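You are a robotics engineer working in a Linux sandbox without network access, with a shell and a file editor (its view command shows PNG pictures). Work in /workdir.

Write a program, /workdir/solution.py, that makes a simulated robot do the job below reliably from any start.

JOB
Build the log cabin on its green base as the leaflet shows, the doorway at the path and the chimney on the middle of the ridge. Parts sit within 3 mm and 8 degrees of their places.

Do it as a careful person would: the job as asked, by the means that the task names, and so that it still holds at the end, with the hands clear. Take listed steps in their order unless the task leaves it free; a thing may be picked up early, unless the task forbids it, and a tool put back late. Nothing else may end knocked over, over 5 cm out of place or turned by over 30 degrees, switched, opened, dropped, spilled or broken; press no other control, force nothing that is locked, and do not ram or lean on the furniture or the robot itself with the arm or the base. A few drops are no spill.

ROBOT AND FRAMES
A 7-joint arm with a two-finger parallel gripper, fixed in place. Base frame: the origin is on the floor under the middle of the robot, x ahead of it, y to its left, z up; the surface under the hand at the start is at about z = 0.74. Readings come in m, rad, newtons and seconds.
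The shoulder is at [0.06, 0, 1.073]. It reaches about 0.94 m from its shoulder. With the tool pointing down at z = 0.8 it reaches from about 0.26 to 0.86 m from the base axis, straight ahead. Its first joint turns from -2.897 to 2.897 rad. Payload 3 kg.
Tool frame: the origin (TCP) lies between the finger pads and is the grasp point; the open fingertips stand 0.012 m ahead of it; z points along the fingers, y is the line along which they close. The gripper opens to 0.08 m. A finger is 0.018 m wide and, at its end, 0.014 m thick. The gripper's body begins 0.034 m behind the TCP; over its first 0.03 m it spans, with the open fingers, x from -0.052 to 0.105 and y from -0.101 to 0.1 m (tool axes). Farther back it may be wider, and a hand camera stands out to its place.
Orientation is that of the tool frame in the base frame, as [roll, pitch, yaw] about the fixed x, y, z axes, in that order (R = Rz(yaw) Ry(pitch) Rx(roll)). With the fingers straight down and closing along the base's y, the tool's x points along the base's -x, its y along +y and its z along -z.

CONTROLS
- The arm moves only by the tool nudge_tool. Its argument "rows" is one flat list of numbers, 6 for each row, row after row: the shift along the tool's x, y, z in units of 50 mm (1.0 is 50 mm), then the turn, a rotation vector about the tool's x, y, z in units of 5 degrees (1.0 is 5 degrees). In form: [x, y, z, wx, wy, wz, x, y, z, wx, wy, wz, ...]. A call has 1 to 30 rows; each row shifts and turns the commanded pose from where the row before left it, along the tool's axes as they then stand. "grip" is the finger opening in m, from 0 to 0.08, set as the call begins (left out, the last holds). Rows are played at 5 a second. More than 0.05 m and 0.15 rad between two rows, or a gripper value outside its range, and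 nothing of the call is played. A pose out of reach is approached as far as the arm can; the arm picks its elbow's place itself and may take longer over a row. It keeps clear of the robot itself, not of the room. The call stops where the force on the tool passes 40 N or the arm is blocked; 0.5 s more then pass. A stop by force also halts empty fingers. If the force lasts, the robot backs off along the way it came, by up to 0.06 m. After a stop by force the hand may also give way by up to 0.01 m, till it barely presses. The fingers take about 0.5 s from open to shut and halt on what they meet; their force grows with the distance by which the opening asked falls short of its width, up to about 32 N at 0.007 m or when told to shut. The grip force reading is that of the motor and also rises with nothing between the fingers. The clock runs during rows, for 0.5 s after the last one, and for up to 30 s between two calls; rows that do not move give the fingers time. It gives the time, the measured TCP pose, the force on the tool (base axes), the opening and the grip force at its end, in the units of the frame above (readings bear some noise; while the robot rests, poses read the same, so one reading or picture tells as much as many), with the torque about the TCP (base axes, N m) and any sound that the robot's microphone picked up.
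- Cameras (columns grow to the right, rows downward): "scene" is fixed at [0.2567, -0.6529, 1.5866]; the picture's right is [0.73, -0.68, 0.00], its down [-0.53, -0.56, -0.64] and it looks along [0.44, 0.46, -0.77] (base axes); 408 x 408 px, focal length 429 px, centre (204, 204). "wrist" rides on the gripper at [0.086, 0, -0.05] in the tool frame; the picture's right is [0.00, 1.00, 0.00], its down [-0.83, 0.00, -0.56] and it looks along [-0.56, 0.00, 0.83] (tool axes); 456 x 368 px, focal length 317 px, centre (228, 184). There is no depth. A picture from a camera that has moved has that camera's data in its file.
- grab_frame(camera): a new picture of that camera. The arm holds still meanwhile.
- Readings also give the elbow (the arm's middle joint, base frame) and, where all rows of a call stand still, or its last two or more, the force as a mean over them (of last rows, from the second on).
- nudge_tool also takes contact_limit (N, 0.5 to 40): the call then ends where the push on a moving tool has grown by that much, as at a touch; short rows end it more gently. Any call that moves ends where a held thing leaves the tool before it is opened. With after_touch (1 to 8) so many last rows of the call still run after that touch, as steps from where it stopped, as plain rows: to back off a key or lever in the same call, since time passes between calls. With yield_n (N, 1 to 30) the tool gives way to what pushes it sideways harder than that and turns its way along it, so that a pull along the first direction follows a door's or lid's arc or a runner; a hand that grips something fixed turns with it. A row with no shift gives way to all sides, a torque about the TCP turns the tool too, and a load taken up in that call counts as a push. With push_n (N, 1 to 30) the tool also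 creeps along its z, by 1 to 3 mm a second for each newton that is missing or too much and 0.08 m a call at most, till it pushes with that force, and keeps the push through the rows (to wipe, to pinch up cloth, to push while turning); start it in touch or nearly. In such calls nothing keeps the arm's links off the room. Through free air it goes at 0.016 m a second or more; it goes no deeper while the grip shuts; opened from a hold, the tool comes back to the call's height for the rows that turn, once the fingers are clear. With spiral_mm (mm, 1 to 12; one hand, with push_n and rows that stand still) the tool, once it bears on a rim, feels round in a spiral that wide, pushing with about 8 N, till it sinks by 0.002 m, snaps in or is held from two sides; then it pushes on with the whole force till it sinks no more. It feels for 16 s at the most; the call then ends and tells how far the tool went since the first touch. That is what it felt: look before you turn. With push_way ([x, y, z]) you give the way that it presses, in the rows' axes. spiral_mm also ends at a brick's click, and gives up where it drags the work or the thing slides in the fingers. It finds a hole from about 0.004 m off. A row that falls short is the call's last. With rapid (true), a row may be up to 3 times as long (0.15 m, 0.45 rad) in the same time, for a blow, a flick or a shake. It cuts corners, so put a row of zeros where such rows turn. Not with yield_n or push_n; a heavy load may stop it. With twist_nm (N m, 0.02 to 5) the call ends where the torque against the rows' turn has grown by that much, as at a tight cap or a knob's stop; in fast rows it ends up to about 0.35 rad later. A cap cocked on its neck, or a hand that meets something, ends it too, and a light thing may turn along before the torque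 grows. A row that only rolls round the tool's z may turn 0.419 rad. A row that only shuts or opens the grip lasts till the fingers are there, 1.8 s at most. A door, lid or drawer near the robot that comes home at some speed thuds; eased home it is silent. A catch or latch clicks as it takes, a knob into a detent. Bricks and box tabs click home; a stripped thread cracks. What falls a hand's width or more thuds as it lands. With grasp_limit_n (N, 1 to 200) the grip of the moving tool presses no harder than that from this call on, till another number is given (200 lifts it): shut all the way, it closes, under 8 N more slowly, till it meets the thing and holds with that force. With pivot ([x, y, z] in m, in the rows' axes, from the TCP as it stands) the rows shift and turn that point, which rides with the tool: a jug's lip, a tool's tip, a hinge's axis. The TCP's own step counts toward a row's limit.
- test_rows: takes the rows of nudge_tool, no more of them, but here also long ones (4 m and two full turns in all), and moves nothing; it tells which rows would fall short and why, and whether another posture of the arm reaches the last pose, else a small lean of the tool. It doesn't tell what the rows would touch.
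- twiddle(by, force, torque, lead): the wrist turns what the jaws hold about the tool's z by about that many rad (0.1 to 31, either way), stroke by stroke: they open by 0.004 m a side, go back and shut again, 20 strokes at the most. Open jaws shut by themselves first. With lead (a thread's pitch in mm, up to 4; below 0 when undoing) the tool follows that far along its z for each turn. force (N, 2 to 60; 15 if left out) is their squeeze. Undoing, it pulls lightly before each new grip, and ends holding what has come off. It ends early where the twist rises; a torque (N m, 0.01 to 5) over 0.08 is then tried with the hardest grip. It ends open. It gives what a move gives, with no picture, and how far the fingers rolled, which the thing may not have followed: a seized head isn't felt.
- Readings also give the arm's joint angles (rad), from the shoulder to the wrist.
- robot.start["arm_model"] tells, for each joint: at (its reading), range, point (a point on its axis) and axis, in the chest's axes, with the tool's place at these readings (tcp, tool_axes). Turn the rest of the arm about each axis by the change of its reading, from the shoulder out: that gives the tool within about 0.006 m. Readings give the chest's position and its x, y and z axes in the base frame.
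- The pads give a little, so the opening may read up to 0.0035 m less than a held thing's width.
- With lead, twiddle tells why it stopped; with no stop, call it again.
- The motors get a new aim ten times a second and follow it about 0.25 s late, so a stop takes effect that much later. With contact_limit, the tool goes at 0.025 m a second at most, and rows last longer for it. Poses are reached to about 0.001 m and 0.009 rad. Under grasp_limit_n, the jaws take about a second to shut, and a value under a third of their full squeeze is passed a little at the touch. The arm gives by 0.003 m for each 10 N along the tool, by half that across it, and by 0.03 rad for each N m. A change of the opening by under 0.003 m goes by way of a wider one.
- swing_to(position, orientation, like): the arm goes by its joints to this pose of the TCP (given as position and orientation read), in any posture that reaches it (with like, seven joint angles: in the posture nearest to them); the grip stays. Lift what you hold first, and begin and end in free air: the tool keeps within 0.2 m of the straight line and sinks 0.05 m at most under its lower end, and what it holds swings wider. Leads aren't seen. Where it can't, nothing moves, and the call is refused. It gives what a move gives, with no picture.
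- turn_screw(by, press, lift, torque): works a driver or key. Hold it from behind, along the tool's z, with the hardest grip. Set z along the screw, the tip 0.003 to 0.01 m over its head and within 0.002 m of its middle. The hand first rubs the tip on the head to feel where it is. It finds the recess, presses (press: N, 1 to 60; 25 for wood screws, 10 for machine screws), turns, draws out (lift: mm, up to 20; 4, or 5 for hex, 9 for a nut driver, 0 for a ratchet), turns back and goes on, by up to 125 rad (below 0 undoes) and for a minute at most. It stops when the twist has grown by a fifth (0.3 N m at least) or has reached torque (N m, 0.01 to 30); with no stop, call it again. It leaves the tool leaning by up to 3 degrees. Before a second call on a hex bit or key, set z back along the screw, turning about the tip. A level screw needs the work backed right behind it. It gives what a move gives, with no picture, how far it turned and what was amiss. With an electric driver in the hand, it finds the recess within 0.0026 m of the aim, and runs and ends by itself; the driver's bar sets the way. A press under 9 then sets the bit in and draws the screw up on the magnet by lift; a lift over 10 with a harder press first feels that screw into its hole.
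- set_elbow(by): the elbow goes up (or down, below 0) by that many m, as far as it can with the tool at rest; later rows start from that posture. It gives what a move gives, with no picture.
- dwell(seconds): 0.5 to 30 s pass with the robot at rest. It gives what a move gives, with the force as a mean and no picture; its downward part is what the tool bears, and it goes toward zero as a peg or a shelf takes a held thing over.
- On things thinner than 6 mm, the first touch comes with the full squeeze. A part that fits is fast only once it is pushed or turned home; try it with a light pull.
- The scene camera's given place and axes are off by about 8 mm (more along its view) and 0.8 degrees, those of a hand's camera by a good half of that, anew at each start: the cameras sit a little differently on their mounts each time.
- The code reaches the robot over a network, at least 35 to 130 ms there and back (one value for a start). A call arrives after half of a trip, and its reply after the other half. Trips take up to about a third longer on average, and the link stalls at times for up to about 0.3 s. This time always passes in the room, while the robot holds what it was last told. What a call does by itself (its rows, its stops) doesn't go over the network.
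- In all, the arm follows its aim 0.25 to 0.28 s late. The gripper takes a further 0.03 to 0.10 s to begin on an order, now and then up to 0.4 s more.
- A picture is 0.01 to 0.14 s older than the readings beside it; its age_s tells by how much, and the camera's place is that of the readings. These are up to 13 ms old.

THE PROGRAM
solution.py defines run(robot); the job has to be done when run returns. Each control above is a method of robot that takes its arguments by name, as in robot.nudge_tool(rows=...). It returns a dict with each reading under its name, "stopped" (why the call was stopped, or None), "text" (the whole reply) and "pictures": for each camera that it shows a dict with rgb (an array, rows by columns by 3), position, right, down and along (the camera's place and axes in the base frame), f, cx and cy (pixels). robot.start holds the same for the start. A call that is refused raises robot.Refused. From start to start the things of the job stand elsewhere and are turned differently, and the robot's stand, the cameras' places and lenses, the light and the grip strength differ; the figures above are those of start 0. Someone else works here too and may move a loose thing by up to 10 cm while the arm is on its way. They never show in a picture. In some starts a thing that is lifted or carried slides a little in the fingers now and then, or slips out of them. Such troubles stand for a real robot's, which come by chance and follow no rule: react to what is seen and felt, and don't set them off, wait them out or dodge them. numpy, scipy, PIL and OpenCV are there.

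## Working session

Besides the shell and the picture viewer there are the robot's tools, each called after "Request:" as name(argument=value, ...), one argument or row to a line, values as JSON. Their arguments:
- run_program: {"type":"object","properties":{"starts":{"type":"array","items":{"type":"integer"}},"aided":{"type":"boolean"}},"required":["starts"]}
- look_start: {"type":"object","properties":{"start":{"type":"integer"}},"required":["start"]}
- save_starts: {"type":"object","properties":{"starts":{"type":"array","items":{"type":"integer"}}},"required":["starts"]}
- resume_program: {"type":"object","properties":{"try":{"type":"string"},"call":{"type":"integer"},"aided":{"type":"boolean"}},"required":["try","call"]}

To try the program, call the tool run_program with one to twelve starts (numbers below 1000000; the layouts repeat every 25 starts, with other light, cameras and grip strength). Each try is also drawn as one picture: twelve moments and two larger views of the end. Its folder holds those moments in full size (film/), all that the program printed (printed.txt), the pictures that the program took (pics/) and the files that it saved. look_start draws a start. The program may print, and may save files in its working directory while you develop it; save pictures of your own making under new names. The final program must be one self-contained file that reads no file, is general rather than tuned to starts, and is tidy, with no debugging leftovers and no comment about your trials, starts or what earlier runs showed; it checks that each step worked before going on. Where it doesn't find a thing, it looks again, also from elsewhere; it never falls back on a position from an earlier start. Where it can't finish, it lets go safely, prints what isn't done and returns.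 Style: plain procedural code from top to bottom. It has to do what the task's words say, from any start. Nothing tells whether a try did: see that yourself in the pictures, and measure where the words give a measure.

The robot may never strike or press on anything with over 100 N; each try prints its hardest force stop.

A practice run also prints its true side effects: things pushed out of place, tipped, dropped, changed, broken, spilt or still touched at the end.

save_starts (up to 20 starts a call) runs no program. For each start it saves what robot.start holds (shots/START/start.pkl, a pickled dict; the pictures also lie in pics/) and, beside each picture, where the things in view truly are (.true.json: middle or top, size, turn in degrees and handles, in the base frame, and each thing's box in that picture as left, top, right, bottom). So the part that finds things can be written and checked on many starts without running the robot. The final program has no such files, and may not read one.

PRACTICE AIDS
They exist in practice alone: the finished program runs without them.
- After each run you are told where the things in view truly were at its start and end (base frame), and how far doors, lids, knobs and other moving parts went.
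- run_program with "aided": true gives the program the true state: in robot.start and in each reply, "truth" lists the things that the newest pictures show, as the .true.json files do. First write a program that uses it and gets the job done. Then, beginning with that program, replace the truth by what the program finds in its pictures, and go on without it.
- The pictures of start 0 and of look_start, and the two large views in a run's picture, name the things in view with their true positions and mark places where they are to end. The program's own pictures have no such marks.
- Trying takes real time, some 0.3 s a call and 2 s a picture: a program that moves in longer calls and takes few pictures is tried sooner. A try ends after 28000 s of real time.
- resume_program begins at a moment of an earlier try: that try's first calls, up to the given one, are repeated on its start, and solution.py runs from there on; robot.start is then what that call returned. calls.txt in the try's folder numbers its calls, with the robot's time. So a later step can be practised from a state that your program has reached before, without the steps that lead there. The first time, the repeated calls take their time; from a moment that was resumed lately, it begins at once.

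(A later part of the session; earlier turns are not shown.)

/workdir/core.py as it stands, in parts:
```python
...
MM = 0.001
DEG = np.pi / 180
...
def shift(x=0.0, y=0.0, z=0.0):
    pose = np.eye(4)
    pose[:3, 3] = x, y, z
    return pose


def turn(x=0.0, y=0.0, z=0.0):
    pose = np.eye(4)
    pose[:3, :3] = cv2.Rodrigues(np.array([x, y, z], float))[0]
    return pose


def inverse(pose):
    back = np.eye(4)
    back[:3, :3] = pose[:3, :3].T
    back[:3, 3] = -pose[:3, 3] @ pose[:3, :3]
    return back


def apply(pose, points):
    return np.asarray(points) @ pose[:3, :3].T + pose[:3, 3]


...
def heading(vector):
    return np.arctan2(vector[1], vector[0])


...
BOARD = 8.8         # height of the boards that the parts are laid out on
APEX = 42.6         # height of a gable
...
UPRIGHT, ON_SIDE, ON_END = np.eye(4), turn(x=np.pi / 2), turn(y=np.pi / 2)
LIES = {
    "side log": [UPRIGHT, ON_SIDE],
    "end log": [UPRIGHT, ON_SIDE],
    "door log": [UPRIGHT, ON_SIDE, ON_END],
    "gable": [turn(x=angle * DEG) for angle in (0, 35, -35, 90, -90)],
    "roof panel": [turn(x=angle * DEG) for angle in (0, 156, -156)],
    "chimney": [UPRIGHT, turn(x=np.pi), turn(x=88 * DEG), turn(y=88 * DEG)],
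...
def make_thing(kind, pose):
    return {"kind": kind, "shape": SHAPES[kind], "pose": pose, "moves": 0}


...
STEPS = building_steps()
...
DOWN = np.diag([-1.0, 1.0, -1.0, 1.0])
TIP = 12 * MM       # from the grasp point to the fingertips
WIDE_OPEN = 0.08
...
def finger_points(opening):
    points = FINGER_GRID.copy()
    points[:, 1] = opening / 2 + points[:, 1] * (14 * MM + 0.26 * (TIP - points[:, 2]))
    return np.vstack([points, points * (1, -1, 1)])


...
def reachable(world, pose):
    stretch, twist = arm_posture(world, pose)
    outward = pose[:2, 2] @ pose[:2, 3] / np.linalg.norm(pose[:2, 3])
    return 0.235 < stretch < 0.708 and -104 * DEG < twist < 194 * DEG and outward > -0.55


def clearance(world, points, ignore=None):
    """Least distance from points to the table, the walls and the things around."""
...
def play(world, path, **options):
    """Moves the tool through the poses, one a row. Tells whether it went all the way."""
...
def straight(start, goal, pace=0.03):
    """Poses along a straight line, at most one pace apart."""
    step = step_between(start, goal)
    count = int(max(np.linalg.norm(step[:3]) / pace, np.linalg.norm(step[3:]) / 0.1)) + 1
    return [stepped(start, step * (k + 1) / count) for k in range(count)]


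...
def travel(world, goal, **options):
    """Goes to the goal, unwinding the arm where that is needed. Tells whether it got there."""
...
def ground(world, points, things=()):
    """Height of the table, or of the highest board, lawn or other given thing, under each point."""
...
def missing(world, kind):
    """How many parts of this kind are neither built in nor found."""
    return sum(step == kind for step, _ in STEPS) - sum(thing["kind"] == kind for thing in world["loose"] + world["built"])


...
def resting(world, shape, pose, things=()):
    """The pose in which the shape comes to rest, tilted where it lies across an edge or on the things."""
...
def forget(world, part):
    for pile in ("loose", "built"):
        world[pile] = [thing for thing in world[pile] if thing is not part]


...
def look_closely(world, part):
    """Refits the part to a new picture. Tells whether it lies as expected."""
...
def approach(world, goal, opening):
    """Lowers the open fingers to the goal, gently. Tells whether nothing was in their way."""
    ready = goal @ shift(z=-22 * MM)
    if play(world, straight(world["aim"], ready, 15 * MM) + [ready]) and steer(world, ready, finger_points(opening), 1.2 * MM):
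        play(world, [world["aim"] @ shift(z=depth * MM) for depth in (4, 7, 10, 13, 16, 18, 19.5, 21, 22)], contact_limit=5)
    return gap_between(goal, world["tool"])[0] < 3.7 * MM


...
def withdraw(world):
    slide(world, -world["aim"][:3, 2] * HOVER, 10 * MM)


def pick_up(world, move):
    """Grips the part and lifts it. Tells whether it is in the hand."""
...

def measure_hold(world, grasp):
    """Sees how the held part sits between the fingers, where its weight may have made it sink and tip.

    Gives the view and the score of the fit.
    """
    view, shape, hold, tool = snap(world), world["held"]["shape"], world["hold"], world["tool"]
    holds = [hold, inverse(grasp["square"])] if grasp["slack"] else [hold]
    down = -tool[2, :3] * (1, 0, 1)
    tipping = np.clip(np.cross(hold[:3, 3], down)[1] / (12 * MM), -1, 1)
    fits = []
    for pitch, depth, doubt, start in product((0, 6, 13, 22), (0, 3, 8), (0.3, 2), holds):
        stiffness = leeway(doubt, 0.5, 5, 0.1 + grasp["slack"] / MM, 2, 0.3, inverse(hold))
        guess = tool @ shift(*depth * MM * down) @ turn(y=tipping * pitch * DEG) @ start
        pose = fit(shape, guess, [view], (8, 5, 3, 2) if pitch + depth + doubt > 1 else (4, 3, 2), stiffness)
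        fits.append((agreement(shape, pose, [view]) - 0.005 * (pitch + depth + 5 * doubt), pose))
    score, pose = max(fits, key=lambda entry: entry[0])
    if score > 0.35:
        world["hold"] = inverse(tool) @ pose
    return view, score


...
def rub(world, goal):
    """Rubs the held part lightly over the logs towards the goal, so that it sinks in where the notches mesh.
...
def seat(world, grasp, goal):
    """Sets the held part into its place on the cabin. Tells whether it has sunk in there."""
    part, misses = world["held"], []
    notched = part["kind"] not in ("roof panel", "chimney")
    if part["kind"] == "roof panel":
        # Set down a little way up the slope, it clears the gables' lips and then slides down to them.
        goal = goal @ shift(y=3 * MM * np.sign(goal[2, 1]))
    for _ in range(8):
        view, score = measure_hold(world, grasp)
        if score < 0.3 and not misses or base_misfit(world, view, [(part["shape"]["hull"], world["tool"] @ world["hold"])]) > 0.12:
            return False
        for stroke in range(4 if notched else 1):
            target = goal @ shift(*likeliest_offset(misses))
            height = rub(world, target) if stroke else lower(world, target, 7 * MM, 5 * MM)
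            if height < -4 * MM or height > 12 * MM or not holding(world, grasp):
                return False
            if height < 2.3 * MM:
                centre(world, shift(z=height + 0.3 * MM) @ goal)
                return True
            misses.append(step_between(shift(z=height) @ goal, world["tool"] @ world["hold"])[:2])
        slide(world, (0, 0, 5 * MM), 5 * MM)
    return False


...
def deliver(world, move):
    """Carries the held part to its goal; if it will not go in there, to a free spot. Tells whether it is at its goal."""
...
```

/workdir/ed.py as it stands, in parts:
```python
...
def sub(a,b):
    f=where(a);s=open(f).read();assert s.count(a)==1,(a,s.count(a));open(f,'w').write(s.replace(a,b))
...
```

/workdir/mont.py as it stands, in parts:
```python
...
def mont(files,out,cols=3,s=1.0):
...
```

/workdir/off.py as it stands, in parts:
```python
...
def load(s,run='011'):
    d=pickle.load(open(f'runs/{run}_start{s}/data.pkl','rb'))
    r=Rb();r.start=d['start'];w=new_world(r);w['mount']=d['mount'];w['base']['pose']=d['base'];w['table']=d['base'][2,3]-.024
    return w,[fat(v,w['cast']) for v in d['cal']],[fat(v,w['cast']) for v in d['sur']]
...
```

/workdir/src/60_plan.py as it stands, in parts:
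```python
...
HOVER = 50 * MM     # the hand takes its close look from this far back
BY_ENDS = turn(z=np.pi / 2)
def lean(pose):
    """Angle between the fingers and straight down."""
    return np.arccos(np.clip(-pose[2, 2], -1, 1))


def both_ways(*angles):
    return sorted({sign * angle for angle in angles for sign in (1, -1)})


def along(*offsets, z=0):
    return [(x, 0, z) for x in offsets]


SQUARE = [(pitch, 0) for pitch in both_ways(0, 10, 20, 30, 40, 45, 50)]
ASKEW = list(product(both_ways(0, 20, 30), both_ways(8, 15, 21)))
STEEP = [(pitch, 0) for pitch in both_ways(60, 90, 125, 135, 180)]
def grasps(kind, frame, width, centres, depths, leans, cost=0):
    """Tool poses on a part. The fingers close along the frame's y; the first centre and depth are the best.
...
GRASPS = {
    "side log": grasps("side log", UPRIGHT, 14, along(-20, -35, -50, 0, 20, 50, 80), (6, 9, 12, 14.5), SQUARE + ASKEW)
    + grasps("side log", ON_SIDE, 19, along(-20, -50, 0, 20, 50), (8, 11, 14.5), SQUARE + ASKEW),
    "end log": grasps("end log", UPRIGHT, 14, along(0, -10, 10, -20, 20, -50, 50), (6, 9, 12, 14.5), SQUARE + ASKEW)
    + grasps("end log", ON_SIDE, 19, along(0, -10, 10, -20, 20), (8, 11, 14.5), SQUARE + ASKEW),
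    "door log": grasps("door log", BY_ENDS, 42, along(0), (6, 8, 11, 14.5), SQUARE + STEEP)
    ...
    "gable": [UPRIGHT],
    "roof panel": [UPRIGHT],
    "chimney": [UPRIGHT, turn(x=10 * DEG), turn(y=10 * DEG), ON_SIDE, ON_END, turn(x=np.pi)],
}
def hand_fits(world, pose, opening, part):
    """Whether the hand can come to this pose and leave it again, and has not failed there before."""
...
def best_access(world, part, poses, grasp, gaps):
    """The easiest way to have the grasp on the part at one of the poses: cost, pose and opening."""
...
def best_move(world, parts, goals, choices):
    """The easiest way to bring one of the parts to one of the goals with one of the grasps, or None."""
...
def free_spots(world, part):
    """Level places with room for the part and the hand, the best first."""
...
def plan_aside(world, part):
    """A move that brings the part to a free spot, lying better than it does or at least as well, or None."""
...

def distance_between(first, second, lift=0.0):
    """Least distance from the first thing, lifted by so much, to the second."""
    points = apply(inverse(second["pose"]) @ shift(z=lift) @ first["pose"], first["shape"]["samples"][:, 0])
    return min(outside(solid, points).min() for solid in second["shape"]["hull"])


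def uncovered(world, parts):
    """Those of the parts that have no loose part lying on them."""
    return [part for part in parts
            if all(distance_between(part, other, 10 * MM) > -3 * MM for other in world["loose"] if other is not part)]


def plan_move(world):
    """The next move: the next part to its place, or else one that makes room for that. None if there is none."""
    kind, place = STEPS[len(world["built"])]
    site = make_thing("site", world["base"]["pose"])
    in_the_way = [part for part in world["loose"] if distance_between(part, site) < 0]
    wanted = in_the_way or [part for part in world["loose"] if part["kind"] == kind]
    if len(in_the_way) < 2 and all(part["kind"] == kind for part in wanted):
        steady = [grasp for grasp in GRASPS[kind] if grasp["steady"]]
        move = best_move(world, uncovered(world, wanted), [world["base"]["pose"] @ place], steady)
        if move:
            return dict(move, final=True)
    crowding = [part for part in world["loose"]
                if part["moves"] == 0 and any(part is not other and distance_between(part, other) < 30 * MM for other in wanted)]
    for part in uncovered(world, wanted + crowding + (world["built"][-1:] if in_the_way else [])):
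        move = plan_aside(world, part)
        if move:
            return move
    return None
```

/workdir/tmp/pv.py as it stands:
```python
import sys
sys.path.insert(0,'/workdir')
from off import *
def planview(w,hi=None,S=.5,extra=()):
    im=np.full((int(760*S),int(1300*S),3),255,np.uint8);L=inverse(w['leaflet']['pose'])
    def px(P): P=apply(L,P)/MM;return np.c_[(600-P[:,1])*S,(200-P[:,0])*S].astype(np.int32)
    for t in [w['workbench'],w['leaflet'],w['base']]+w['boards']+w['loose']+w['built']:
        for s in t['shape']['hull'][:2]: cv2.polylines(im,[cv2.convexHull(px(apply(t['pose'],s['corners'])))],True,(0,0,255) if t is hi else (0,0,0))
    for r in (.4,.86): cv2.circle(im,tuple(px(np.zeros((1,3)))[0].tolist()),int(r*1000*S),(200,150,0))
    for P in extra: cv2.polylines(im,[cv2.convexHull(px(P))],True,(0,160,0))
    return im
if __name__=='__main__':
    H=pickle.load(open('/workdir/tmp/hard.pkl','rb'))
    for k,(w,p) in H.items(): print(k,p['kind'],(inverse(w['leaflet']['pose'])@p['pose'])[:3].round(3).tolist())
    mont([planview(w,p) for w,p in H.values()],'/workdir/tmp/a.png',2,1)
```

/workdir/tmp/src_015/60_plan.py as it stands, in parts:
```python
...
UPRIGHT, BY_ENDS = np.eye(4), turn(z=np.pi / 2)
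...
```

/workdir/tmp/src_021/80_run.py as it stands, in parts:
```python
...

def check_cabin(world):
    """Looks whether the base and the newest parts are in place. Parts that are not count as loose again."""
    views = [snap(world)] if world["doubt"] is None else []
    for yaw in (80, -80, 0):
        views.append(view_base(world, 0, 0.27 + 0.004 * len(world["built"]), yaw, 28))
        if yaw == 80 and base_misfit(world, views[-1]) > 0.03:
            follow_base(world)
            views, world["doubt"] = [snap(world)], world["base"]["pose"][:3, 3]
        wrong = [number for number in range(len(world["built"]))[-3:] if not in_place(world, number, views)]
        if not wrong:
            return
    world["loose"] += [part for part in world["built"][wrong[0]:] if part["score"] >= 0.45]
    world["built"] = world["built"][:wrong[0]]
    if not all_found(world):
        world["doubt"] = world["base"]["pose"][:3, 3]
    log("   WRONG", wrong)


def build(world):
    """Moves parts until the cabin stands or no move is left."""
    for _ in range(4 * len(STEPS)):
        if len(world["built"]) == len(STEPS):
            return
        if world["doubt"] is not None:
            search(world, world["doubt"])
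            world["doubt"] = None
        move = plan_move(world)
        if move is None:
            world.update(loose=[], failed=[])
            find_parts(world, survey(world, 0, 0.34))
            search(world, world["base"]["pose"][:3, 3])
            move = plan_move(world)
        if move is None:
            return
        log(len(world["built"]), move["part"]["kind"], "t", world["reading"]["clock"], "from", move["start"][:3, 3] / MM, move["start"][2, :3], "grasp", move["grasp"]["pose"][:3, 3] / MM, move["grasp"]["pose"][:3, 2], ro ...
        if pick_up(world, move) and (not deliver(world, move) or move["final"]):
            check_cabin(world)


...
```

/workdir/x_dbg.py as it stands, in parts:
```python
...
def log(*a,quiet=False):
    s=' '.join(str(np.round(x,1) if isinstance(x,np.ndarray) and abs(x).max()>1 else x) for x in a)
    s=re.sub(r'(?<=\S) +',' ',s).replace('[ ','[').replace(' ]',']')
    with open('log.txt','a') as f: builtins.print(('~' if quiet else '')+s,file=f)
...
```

View /workdir/tmp/a.png

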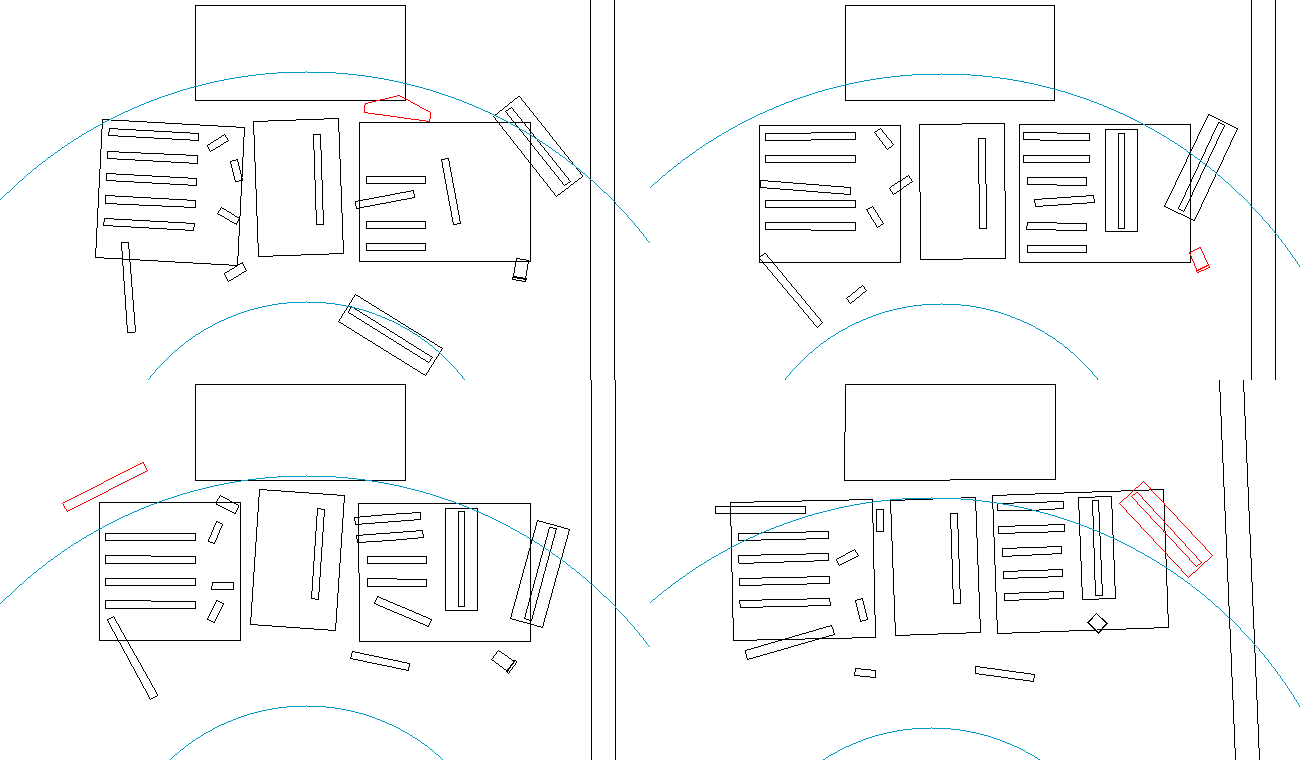

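```bash
cd /workdir; python3 - <<'E'
from ed import *
sub('''for angle in (0, 156, -156)],''','''for angle in (0, 156, -156, 180)],''')
sub('''for angle in (0, 35, -35, 90, -90)],''','''for angle in (0, 35, -35, 60, -60, 90, -90)],''')
sub('''                    SQUARE + ASKEW),
    "roof panel"''','''                    SQUARE + ASKEW)
    + grasps("gable", ON_SIDE, APEX, along(0), (12, 10, 15), SQUARE + ASKEW),
    "roof panel"''')
sub('''                         SQUARE + ASKEW),
    "chimney"''','''                         SQUARE + ASKEW)
    + grasps("roof panel", turn(x=np.pi) @ BY_ENDS, 11, along(-55.5, 55.5, z=-8.5), (11, 14, 16, 18), SQUARE + STEEP),
    "chimney"''')
sub('''    "roof panel": [UPRIGHT],
    "chimney": [UPRIGHT, turn(x=10''','''    "roof panel": [UPRIGHT, turn(x=73 * DEG), turn(x=156 * DEG)],
    "chimney": [UPRIGHT, turn(x=10''')
s=open('src/60_plan.py').read()
i=s.index('def distance_between')
new='''def plan_raise(world, part, pose):
    """A stroke in which the pad of one finger tips a gable that leans like this on to its foot, or None."""
    pose = max((pose @ alike for alike in part["shape"]["alike"]), key=lambda pose: pose[2, 1])
    tilt = np.arctan2(pose[2, 1], pose[2, 2])
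    if part["kind"] != "gable" or not 20 * DEG < tilt < 72 * DEG:
        return None
    hinge = pose @ shift(0, -7.1 * MM, -APEX / 2 * MM)
    arc = [apply(hinge @ turn(x=-angle), (0, 0, APEX * MM)) for angle in np.arange(0, tilt - 12 * DEG, 3 * DEG)]
    upright = hinge @ turn(x=-tilt)
    back = -5 * MM * upright[:3, 1]
    for roll, flip in product((12, 0), (0, np.pi)):
        hand = upright @ turn(x=roll * DEG) @ shift(0, WIDE_OPEN / 2, TIP - 4 * MM) @ turn(z=flip) @ DOWN
        path = [shift(*point - hinge[:3, 3]) @ hand for point in [arc[0] + back] + arc + [arc[-1] + back]]
        if all(hand_fits(world, tool, WIDE_OPEN, part) for tool in (path[0], path[-2])):
            return {"part": part, "path": path, "opening": WIDE_OPEN, "options": {"contact_limit": 8}}
    return None


def plan_lean(world, part):
    """A move that props a fallen gable on the edge of a board, from where it can be raised, or None."""
    if part["kind"] != "gable":
        return None
    goals, slant = [], 28 * DEG
    propped = shift(0, BOARD * MM / np.tan(slant), -BOARD * MM) @ turn(x=np.pi / 2 - slant) @ shift(0, 7.1 * MM, APEX / 2 * MM)
    for board, side, offset in product(world["boards"], range(4), (0, -0.06, 0.06)):
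        half = board["shape"]["corners"][:, 1 - side % 2].max()
        goal = board["pose"] @ turn(z=side * np.pi / 2) @ shift(offset, half) @ propped
        points = apply(shift(z=5 * MM) @ goal, part["shape"]["samples"][::5, 0])
        if clearance(world, points, part) > 2 * MM and plan_raise(world, part, goal):
            goals.append(goal)
    return best_move(world, [part], goals, GRASPS["gable"])


def drag_ways(world, part, others):
    """Points of the part with the ways that are free for them, those first that lead most towards a free spot."""
    target, points = free_spots(world, part)[0], apply(part["pose"], part["shape"]["samples"][::3, 0])
    end = max(part["shape"]["corners"][:, 0].max() - 22 * MM, 0)
    found = []
    for offset, angle in product(both_ways(0, end / 2, end), np.arange(0, 360, 15) * DEG):
        point = apply(part["pose"], (offset, 0, 0))
        near = points[np.linalg.norm(points - point, axis=1) < 40 * MM]
        for count in range(1, 13):
            way = apply(turn(z=angle), (count * 10 * MM, 0, 0))
            if (ground(world, near + way, others) - near[:, 2]).max() > 5 * MM:
                break
            if count % 4 == 0:
                found.append((np.linalg.norm(point + way - target) - np.linalg.norm(point - target), point, way))
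    return [entry[1:] for entry in sorted(found, key=lambda entry: entry[0])]


def pressing_pose(world, part, point, way):
    """A tool pose with the shut fingertips on the part over the point, from which they can go the way. Or None."""
    for pitch, yaw in product((0, 20, 35, 45), (0, 30, -30, 60, -60, 90, -90)):
        tool = turn(z=heading(point) + yaw * DEG) @ turn(y=-pitch * DEG) @ DOWN
        tool = shift(*point - apply(tool, (-9 * MM * (pitch > 0), 0, TIP))) @ tool
        if reachable(world, tool) and reachable(world, shift(*way) @ tool):
            tips = apply(tool, finger_points(0))
            tool = shift(z=(ground(world, tips, [part]) - tips[:, 2]).max()) @ tool
            if all(hand_fits(world, shift(*share * way) @ tool, 0, part) for share in (0, 1, 0.5)):
                return tool
    return None


def plan_drag(world, part):
    """A stroke in which the fingertips draw the part to where it can be grasped, or else nearer to that. Or None."""
    others = [thing for thing in [world["leaflet"], world["workbench"]] + world["loose"] + world["built"] if thing is not part]
    strokes = []
    for point, way in drag_ways(world, part, others):
        tool = pressing_pose(world, part, point, way) if len(strokes) < 30 else None
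        if tool is not None:
            strokes.append({"part": part, "path": [tool] * 6 + straight(tool, shift(*way) @ tool, 5.1 * MM), "opening": 0,
                            "options": {"push_n": 4, "push_way": (-tool[2, :3]).tolist()}})
            pose = shift(*way) @ part["pose"]
            for _ in range(4):
                pose = resting(world, part["shape"], pose, others)
            if any(best_access(world, part, [pose], grasp, (7,))[2] for grasp in GRASPS[part["kind"]] if not grasp["slack"]):
                return strokes[-1]
    return strokes[0] if strokes else None


'''
open('src/60_plan.py','w').write(s[:i]+new+s[i:])
sub('''        move = plan_aside(world, part)
        if move:
            return move
    return None''','''        move = plan_aside(world, part) or plan_raise(world, part, part["pose"]) or plan_lean(world, part)
        if move:
            return move
    for part in uncovered(world, wanted + crowding):
        move = plan_drag(world, part)
        if move:
            return move
    return None''')
sub('''def measure_hold(world, grasp):''','''def stroke(world, move):
    """Draws or tips a part with the fingertips, which leaves it to be found anew."""
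    part, path = move["part"], move["path"]
    planned = part["pose"]
    if travel(world, path[0] @ shift(z=-HOVER), grip=move["opening"]) and look_closely(world, part):
        path = [shift(*(part["pose"] - planned)[:3, 3]) @ pose for pose in path]
        if approach(world, path[0], move["opening"]):
            play(world, path[1:], **move["options"])
        log("   stroke", (world["tool"] - path[-1])[:3, 3] / MM, world["reading"]["wrist_force"], (world["reading"]["stopped"] or "")[:60])
        world["aim"] = world["tool"]
        withdraw(world)
    world["failed"].append(move["path"][0])
    world["doubt"] = path[-1][:3, 3]


def measure_hold(world, grasp):''')
sub('''        for stroke in range(4 if notched else 1):''','''        for rubbing in (False, True, True, True) if notched else (False,):''')
sub('''rub(world, target) if stroke else''','''rub(world, target) if rubbing else''')
s=open('src/80_run.py').read()
i=s.index('        log(len(world["built"]), move');j=s.index('            check_cabin(world)',i)
s=s[:i]+'''        log(len(world["built"]), move["part"]["kind"], "t", world["reading"]["clock"], "from", move["part"]["pose"][:3, 3] / MM, move["part"]["pose"][2, :3], *(["stroke", (move["path"][-1] - move["path"][0])[:3, 3] / MM, move["path"][0][:3, 2]] if "path" in move else ["grasp", move["grasp"]["pose"][:3, 3] / MM, move["grasp"]["pose"][:3, 2], round(move["opening"] / MM), move["goal"][2, :3], move["final"]]))
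        if "path" in move:
            stroke(world, move)
        elif pick_up(world, move) and (not deliver(world, move) or move["final"]):
'''+s[j:]
open('src/80_run.py','w').write(s)
E
./build.sh x_dbg.py; cat > tmp/t7.py <<'E'
import sys; sys.path.insert(0,'/workdir');sys.path.insert(0,'/workdir/tmp')
from pv import *
def prep(w,p):
    n=max(i for i,(k,_) in enumerate(STEPS) if k==p['kind'])
    w['built']=[make_thing(k,w['base']['pose']@pl) for k,pl in STEPS[:n]]
    for k in LIES:
        while missing(w,k)<0: forget(w,[q for q in w['loose'] if q['kind']==k and q is not p][0])
    w['failed']=[];p['moves']=0
def chain(w,p,name):
    ex=[];p0=p['pose']
    for it in range(7):
        t=time.time();m=plan_move(w);t=round(time.time()-t,1)
        if m is None: print(name,'NONE',t);break
        q=m['part']
        if 'path' in m:
            way=(m['path'][-1]-m['path'][0])[:3,3]
            print(name,q['kind'],'raise' if m['opening'] else 'drag',(way/MM).round(),round(lean(m['path'][0])/DEG),(inverse(q['pose'])@m['path'][0])[0,3].round(3),t)
            if m['opening']: q['pose']=shift(*q['pose'][:3,3]+way*.6)@turn(z=heading(q['pose'][:3,0]))
            else: q['pose']=shift(*way)@q['pose']
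            for _ in range(4): q['pose']=resting(w,q['shape'],q['pose'],[w['leaflet']])
        else:
            g=m['grasp']['pose'];print(name,q['kind'],'grasp',(g[:3,3]/MM).round(),g[:3,2],round(lean(m['start']@g)/DEG),round(lean(m['goal']@g)/DEG),m['goal'][2,:3],m['final'],t)
            if m['final']: break
            q['pose']=m['goal'];q['moves']+=1
            if q['kind']!='gable':
                for _ in range(6): q['pose']=resting(w,q['shape'],q['pose'])
        ex.append(apply(q['pose'],q['shape']['corners']))
    p['pose']=p0
    return planview(w,p,extra=ex)
if __name__=='__main__':
    print({k:len(v) for k,v in GRASPS.items()})
    H=pickle.load(open('/workdir/tmp/hard.pkl','rb'));ims=[]
    for k,(w,p) in H.items():
        prep(w,p);ims.append(chain(w,p,k))
    w,p=H[24]
    for a in (180,156,-156):
        p['pose']=resting(w,p['shape'],w['leaflet']['pose']@shift(-.15,-.25,.03)@turn(z=.5)@turn(x=a*DEG));prep(w,p);chain(w,p,a)
    mont(ims,'/workdir/tmp/a.png',2,.8)
E
python3 tmp/t7.py
```

```text
{'side log': 1231, 'end log': 1356, 'door log': 719, 'gable': 559, 'roof panel': 251, 'chimney': 228}
2 gable drag [-21. -77.   0.] 20 0.044 2.2
2 gable drag [-20.  35.   0.] 0 -0.045 0.9
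2 gable grasp [  0. -12.   1.] [ 0.    0.99 -0.14] 8 20 [ 0.   -0.88  0.47] False 0.2
2 gable raise [-27.  -0.  21.] 12 0.0 0.2
2 gable grasp [0. 0. 7.] [ 0.  0. -1.] 0 0 [ 0. -0.  1.] True 0.0
5 chimney drag [-39. -10.   0.] 0 0.0 0.3
5 chimney grasp [  0.   4. -13.] [-0.   -0.82  0.57] 37 35 [0. 1. 0.] False 0.3
5 chimney grasp [-0. -2. 16.] [ 0.    0.64 -0.77] 48 40 [0. 0. 1.] False 0.0
5 chimney grasp [ 0.  0. 17.] [ 0.  0. -1.] 0 0 [ 0. -0.  1.] True 0.0
16 NONE 1.9
24 roof panel drag [-85. -85.   0.] 35 0.037 1.1
24 roof panel grasp [-28.   0.  12.] [ 0.  0. -1.] 5 30 [0.   0.51 0.86] True 0.0
180 roof panel grasp [-56.  -0. -24.] [0. 0. 1.] 0 24 [ 0.   -0.41 -0.91] False 0.1
180 roof panel grasp [-56.  -0. -24.] [0. 0. 1.] 25 24 [ 0.    0.41 -0.91] False 0.1
180 roof panel grasp [-56.  -0. -24.] [0. 0. 1.] 25 24 [ 0.    0.41 -0.91] False 0.1
180 roof panel drag [-21. -77.   0.] 0 -0.08 1.4
180 roof panel drag [ 60. 104.   0.] 0 0.08 1.3
180 roof panel drag [ -60. -104.    0.] 0 -0.08 1.2
180 roof panel drag [ 60. 104.   0.] 0 0.08 1.4
156 roof panel grasp [-56.  -0. -24.] [0. 0. 1.] 25 24 [ 0.   -0.41 -0.91] False 0.1
156 roof panel grasp [-56.  -0. -24.] [0. 0. 1.] 25 24 [ 0.    0.41 -0.91] False 0.1
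156 roof panel grasp [-56.  -0. -24.] [0. 0. 1.] 25 24 [ 0.    0.41 -0.91] False 0.1
156 roof panel drag [-21. -77.   0.] 0 -0.08 1.2
156 roof panel drag [ 60. 104.   0.] 0 0.08 1.2
156 roof panel drag [ -60. -104.    0.] 0 -0.08 1.2
156 roof panel drag [ 60. 104.   0.] 0 0.08 1.3
-156 roof panel grasp [-56.  -3. -26.] [-0.    0.17  0.98] 15 14 [ 0.   -0.41 -0.91] False 0.1
-156 roof panel grasp [-56.  -0. -24.] [0. 0. 1.] 25 24 [ 0.    0.41 -0.91] False 0.1
-156 roof panel grasp [-56.  -0. -24.] [0. 0. 1.] 25 24 [ 0.    0.41 -0.91] False 0.1
-156 roof panel drag [-21. -77.   0.] 0 -0.08 1.2
-156 roof panel drag [ 60. 104.   0.] 0 0.08 1.2
-156 roof panel drag [ -60. -104.    0.] 0 -0.08 1.2
-156 roof panel drag [ 60. 104.   0.] 0 0.08 1.2
```

View /workdir/tmp/a.png

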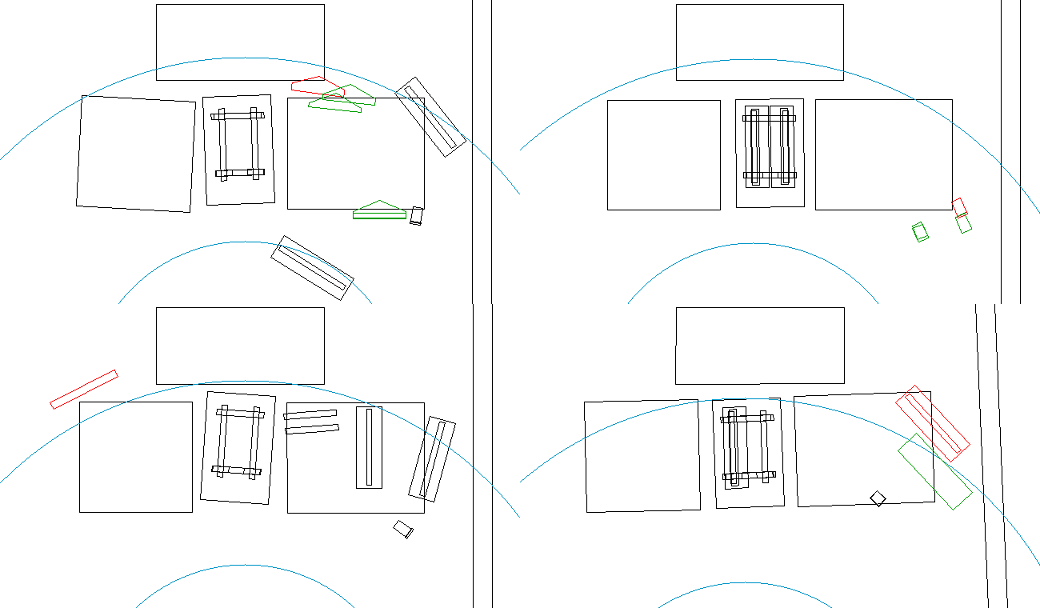

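```bash
cd /workdir && wc -l src/*.py && cat build.sh && cat lg.sh
```

```text
  263 src/10_kit.py
  203 src/20_arm.py
  276 src/30_see.py
   77 src/40_base.py
  176 src/50_find.py
   50 src/55_survey.py
  270 src/60_plan.py
  242 src/70_move.py
  150 src/80_run.py
 1707 total
#!/bin/bash
# build.sh [extra files...]: joins src/[0-9]*.py (+ extras) into solution.py; without extras the log()/debug() lines are left out
cd /workdir; python3 - "$@" <<'P'
import sys,glob,re
fs=sorted(glob.glob('src/[0-9]*.py'))
code='\n\n\n'.join(open(f).read().strip('\n') for f in fs)+'\n'
clean=re.sub(r'(?m)^ +(log|debug)\(.*\n','',code)
open('core.py','w').write(clean)
open('solution.py','w').write(code+''.join('\n\n'+open(f).read() for f in sys.argv[1:]) if sys.argv[1:] else clean)
P
#!/bin/bash
# compact log: one line per move
f=/workdir/runs/$1/log.txt; [ "$1" = fake ] && f=/workdir/tmp/fake/log.txt
python3 - "$f" "$2" <<'PY'
import sys,re
L=[l.rstrip() for l in open(sys.argv[1]) if not l.startswith('~')]
out=[];full=sys.argv[2]=='all'
def nums(s): return [float(x) for x in re.findall(r'-?\d+\.?\d*(?:e-?\d+)?',s)]
for l in L:
    w=l.split()
    if not w: continue
    if re.match(r'\d+ [a-z ]+ t ',l):
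        n=nums(l);out.append('%d%s t%d (%d,%d)%s%s:'%(n[0],w[1][0],n[1],n[2],n[3],'' if n[7]**2>.9 else ' up%.1f,%.1f'%(n[5],n[6]),'' if w[-1]=='True' else '*'))
    elif not out or not l.startswith(' '): out.append(l[:400])
    elif len(w)>2 and w[1] in('close','hold','check'):
        n=nums(l);d=max(abs(x) for x in n[1:4]);a=max(abs(x) for x in n[4:7])
        out[-1]+=' %s%d=%d%s'%({'close':'c','hold':'h','check':'k'}[w[1]],n[0],n[7]*100,'(%.0f/%.0f)'%(d,a) if d>2.2 or a>4 else '')
    elif w[0] in('seat','rub'): out[-1]+=' %s%.1f'%(w[0][0].upper(),nums(l)[2])
    elif w[0]=='SHORT' and 'left the' in l: pass
    elif len(w)>1 and w[1]=='search': out[-1]+=' ?'+w[0]
    elif w[0]=='aside': out[-1]+=' aside'
    else: out[-1]+=' '+' '.join(w)[:150].replace('0.','.') if 0 else ' '+' '.join(w)[:200]
for o in out:
    if full or not re.fullmatch(r'\d+\w t\d+ \(\S+\): c\d+=\d+ c\d+=\d+ h\d+=\d+ S\S+ k\d+=\d+',o): print(o)
PY
```

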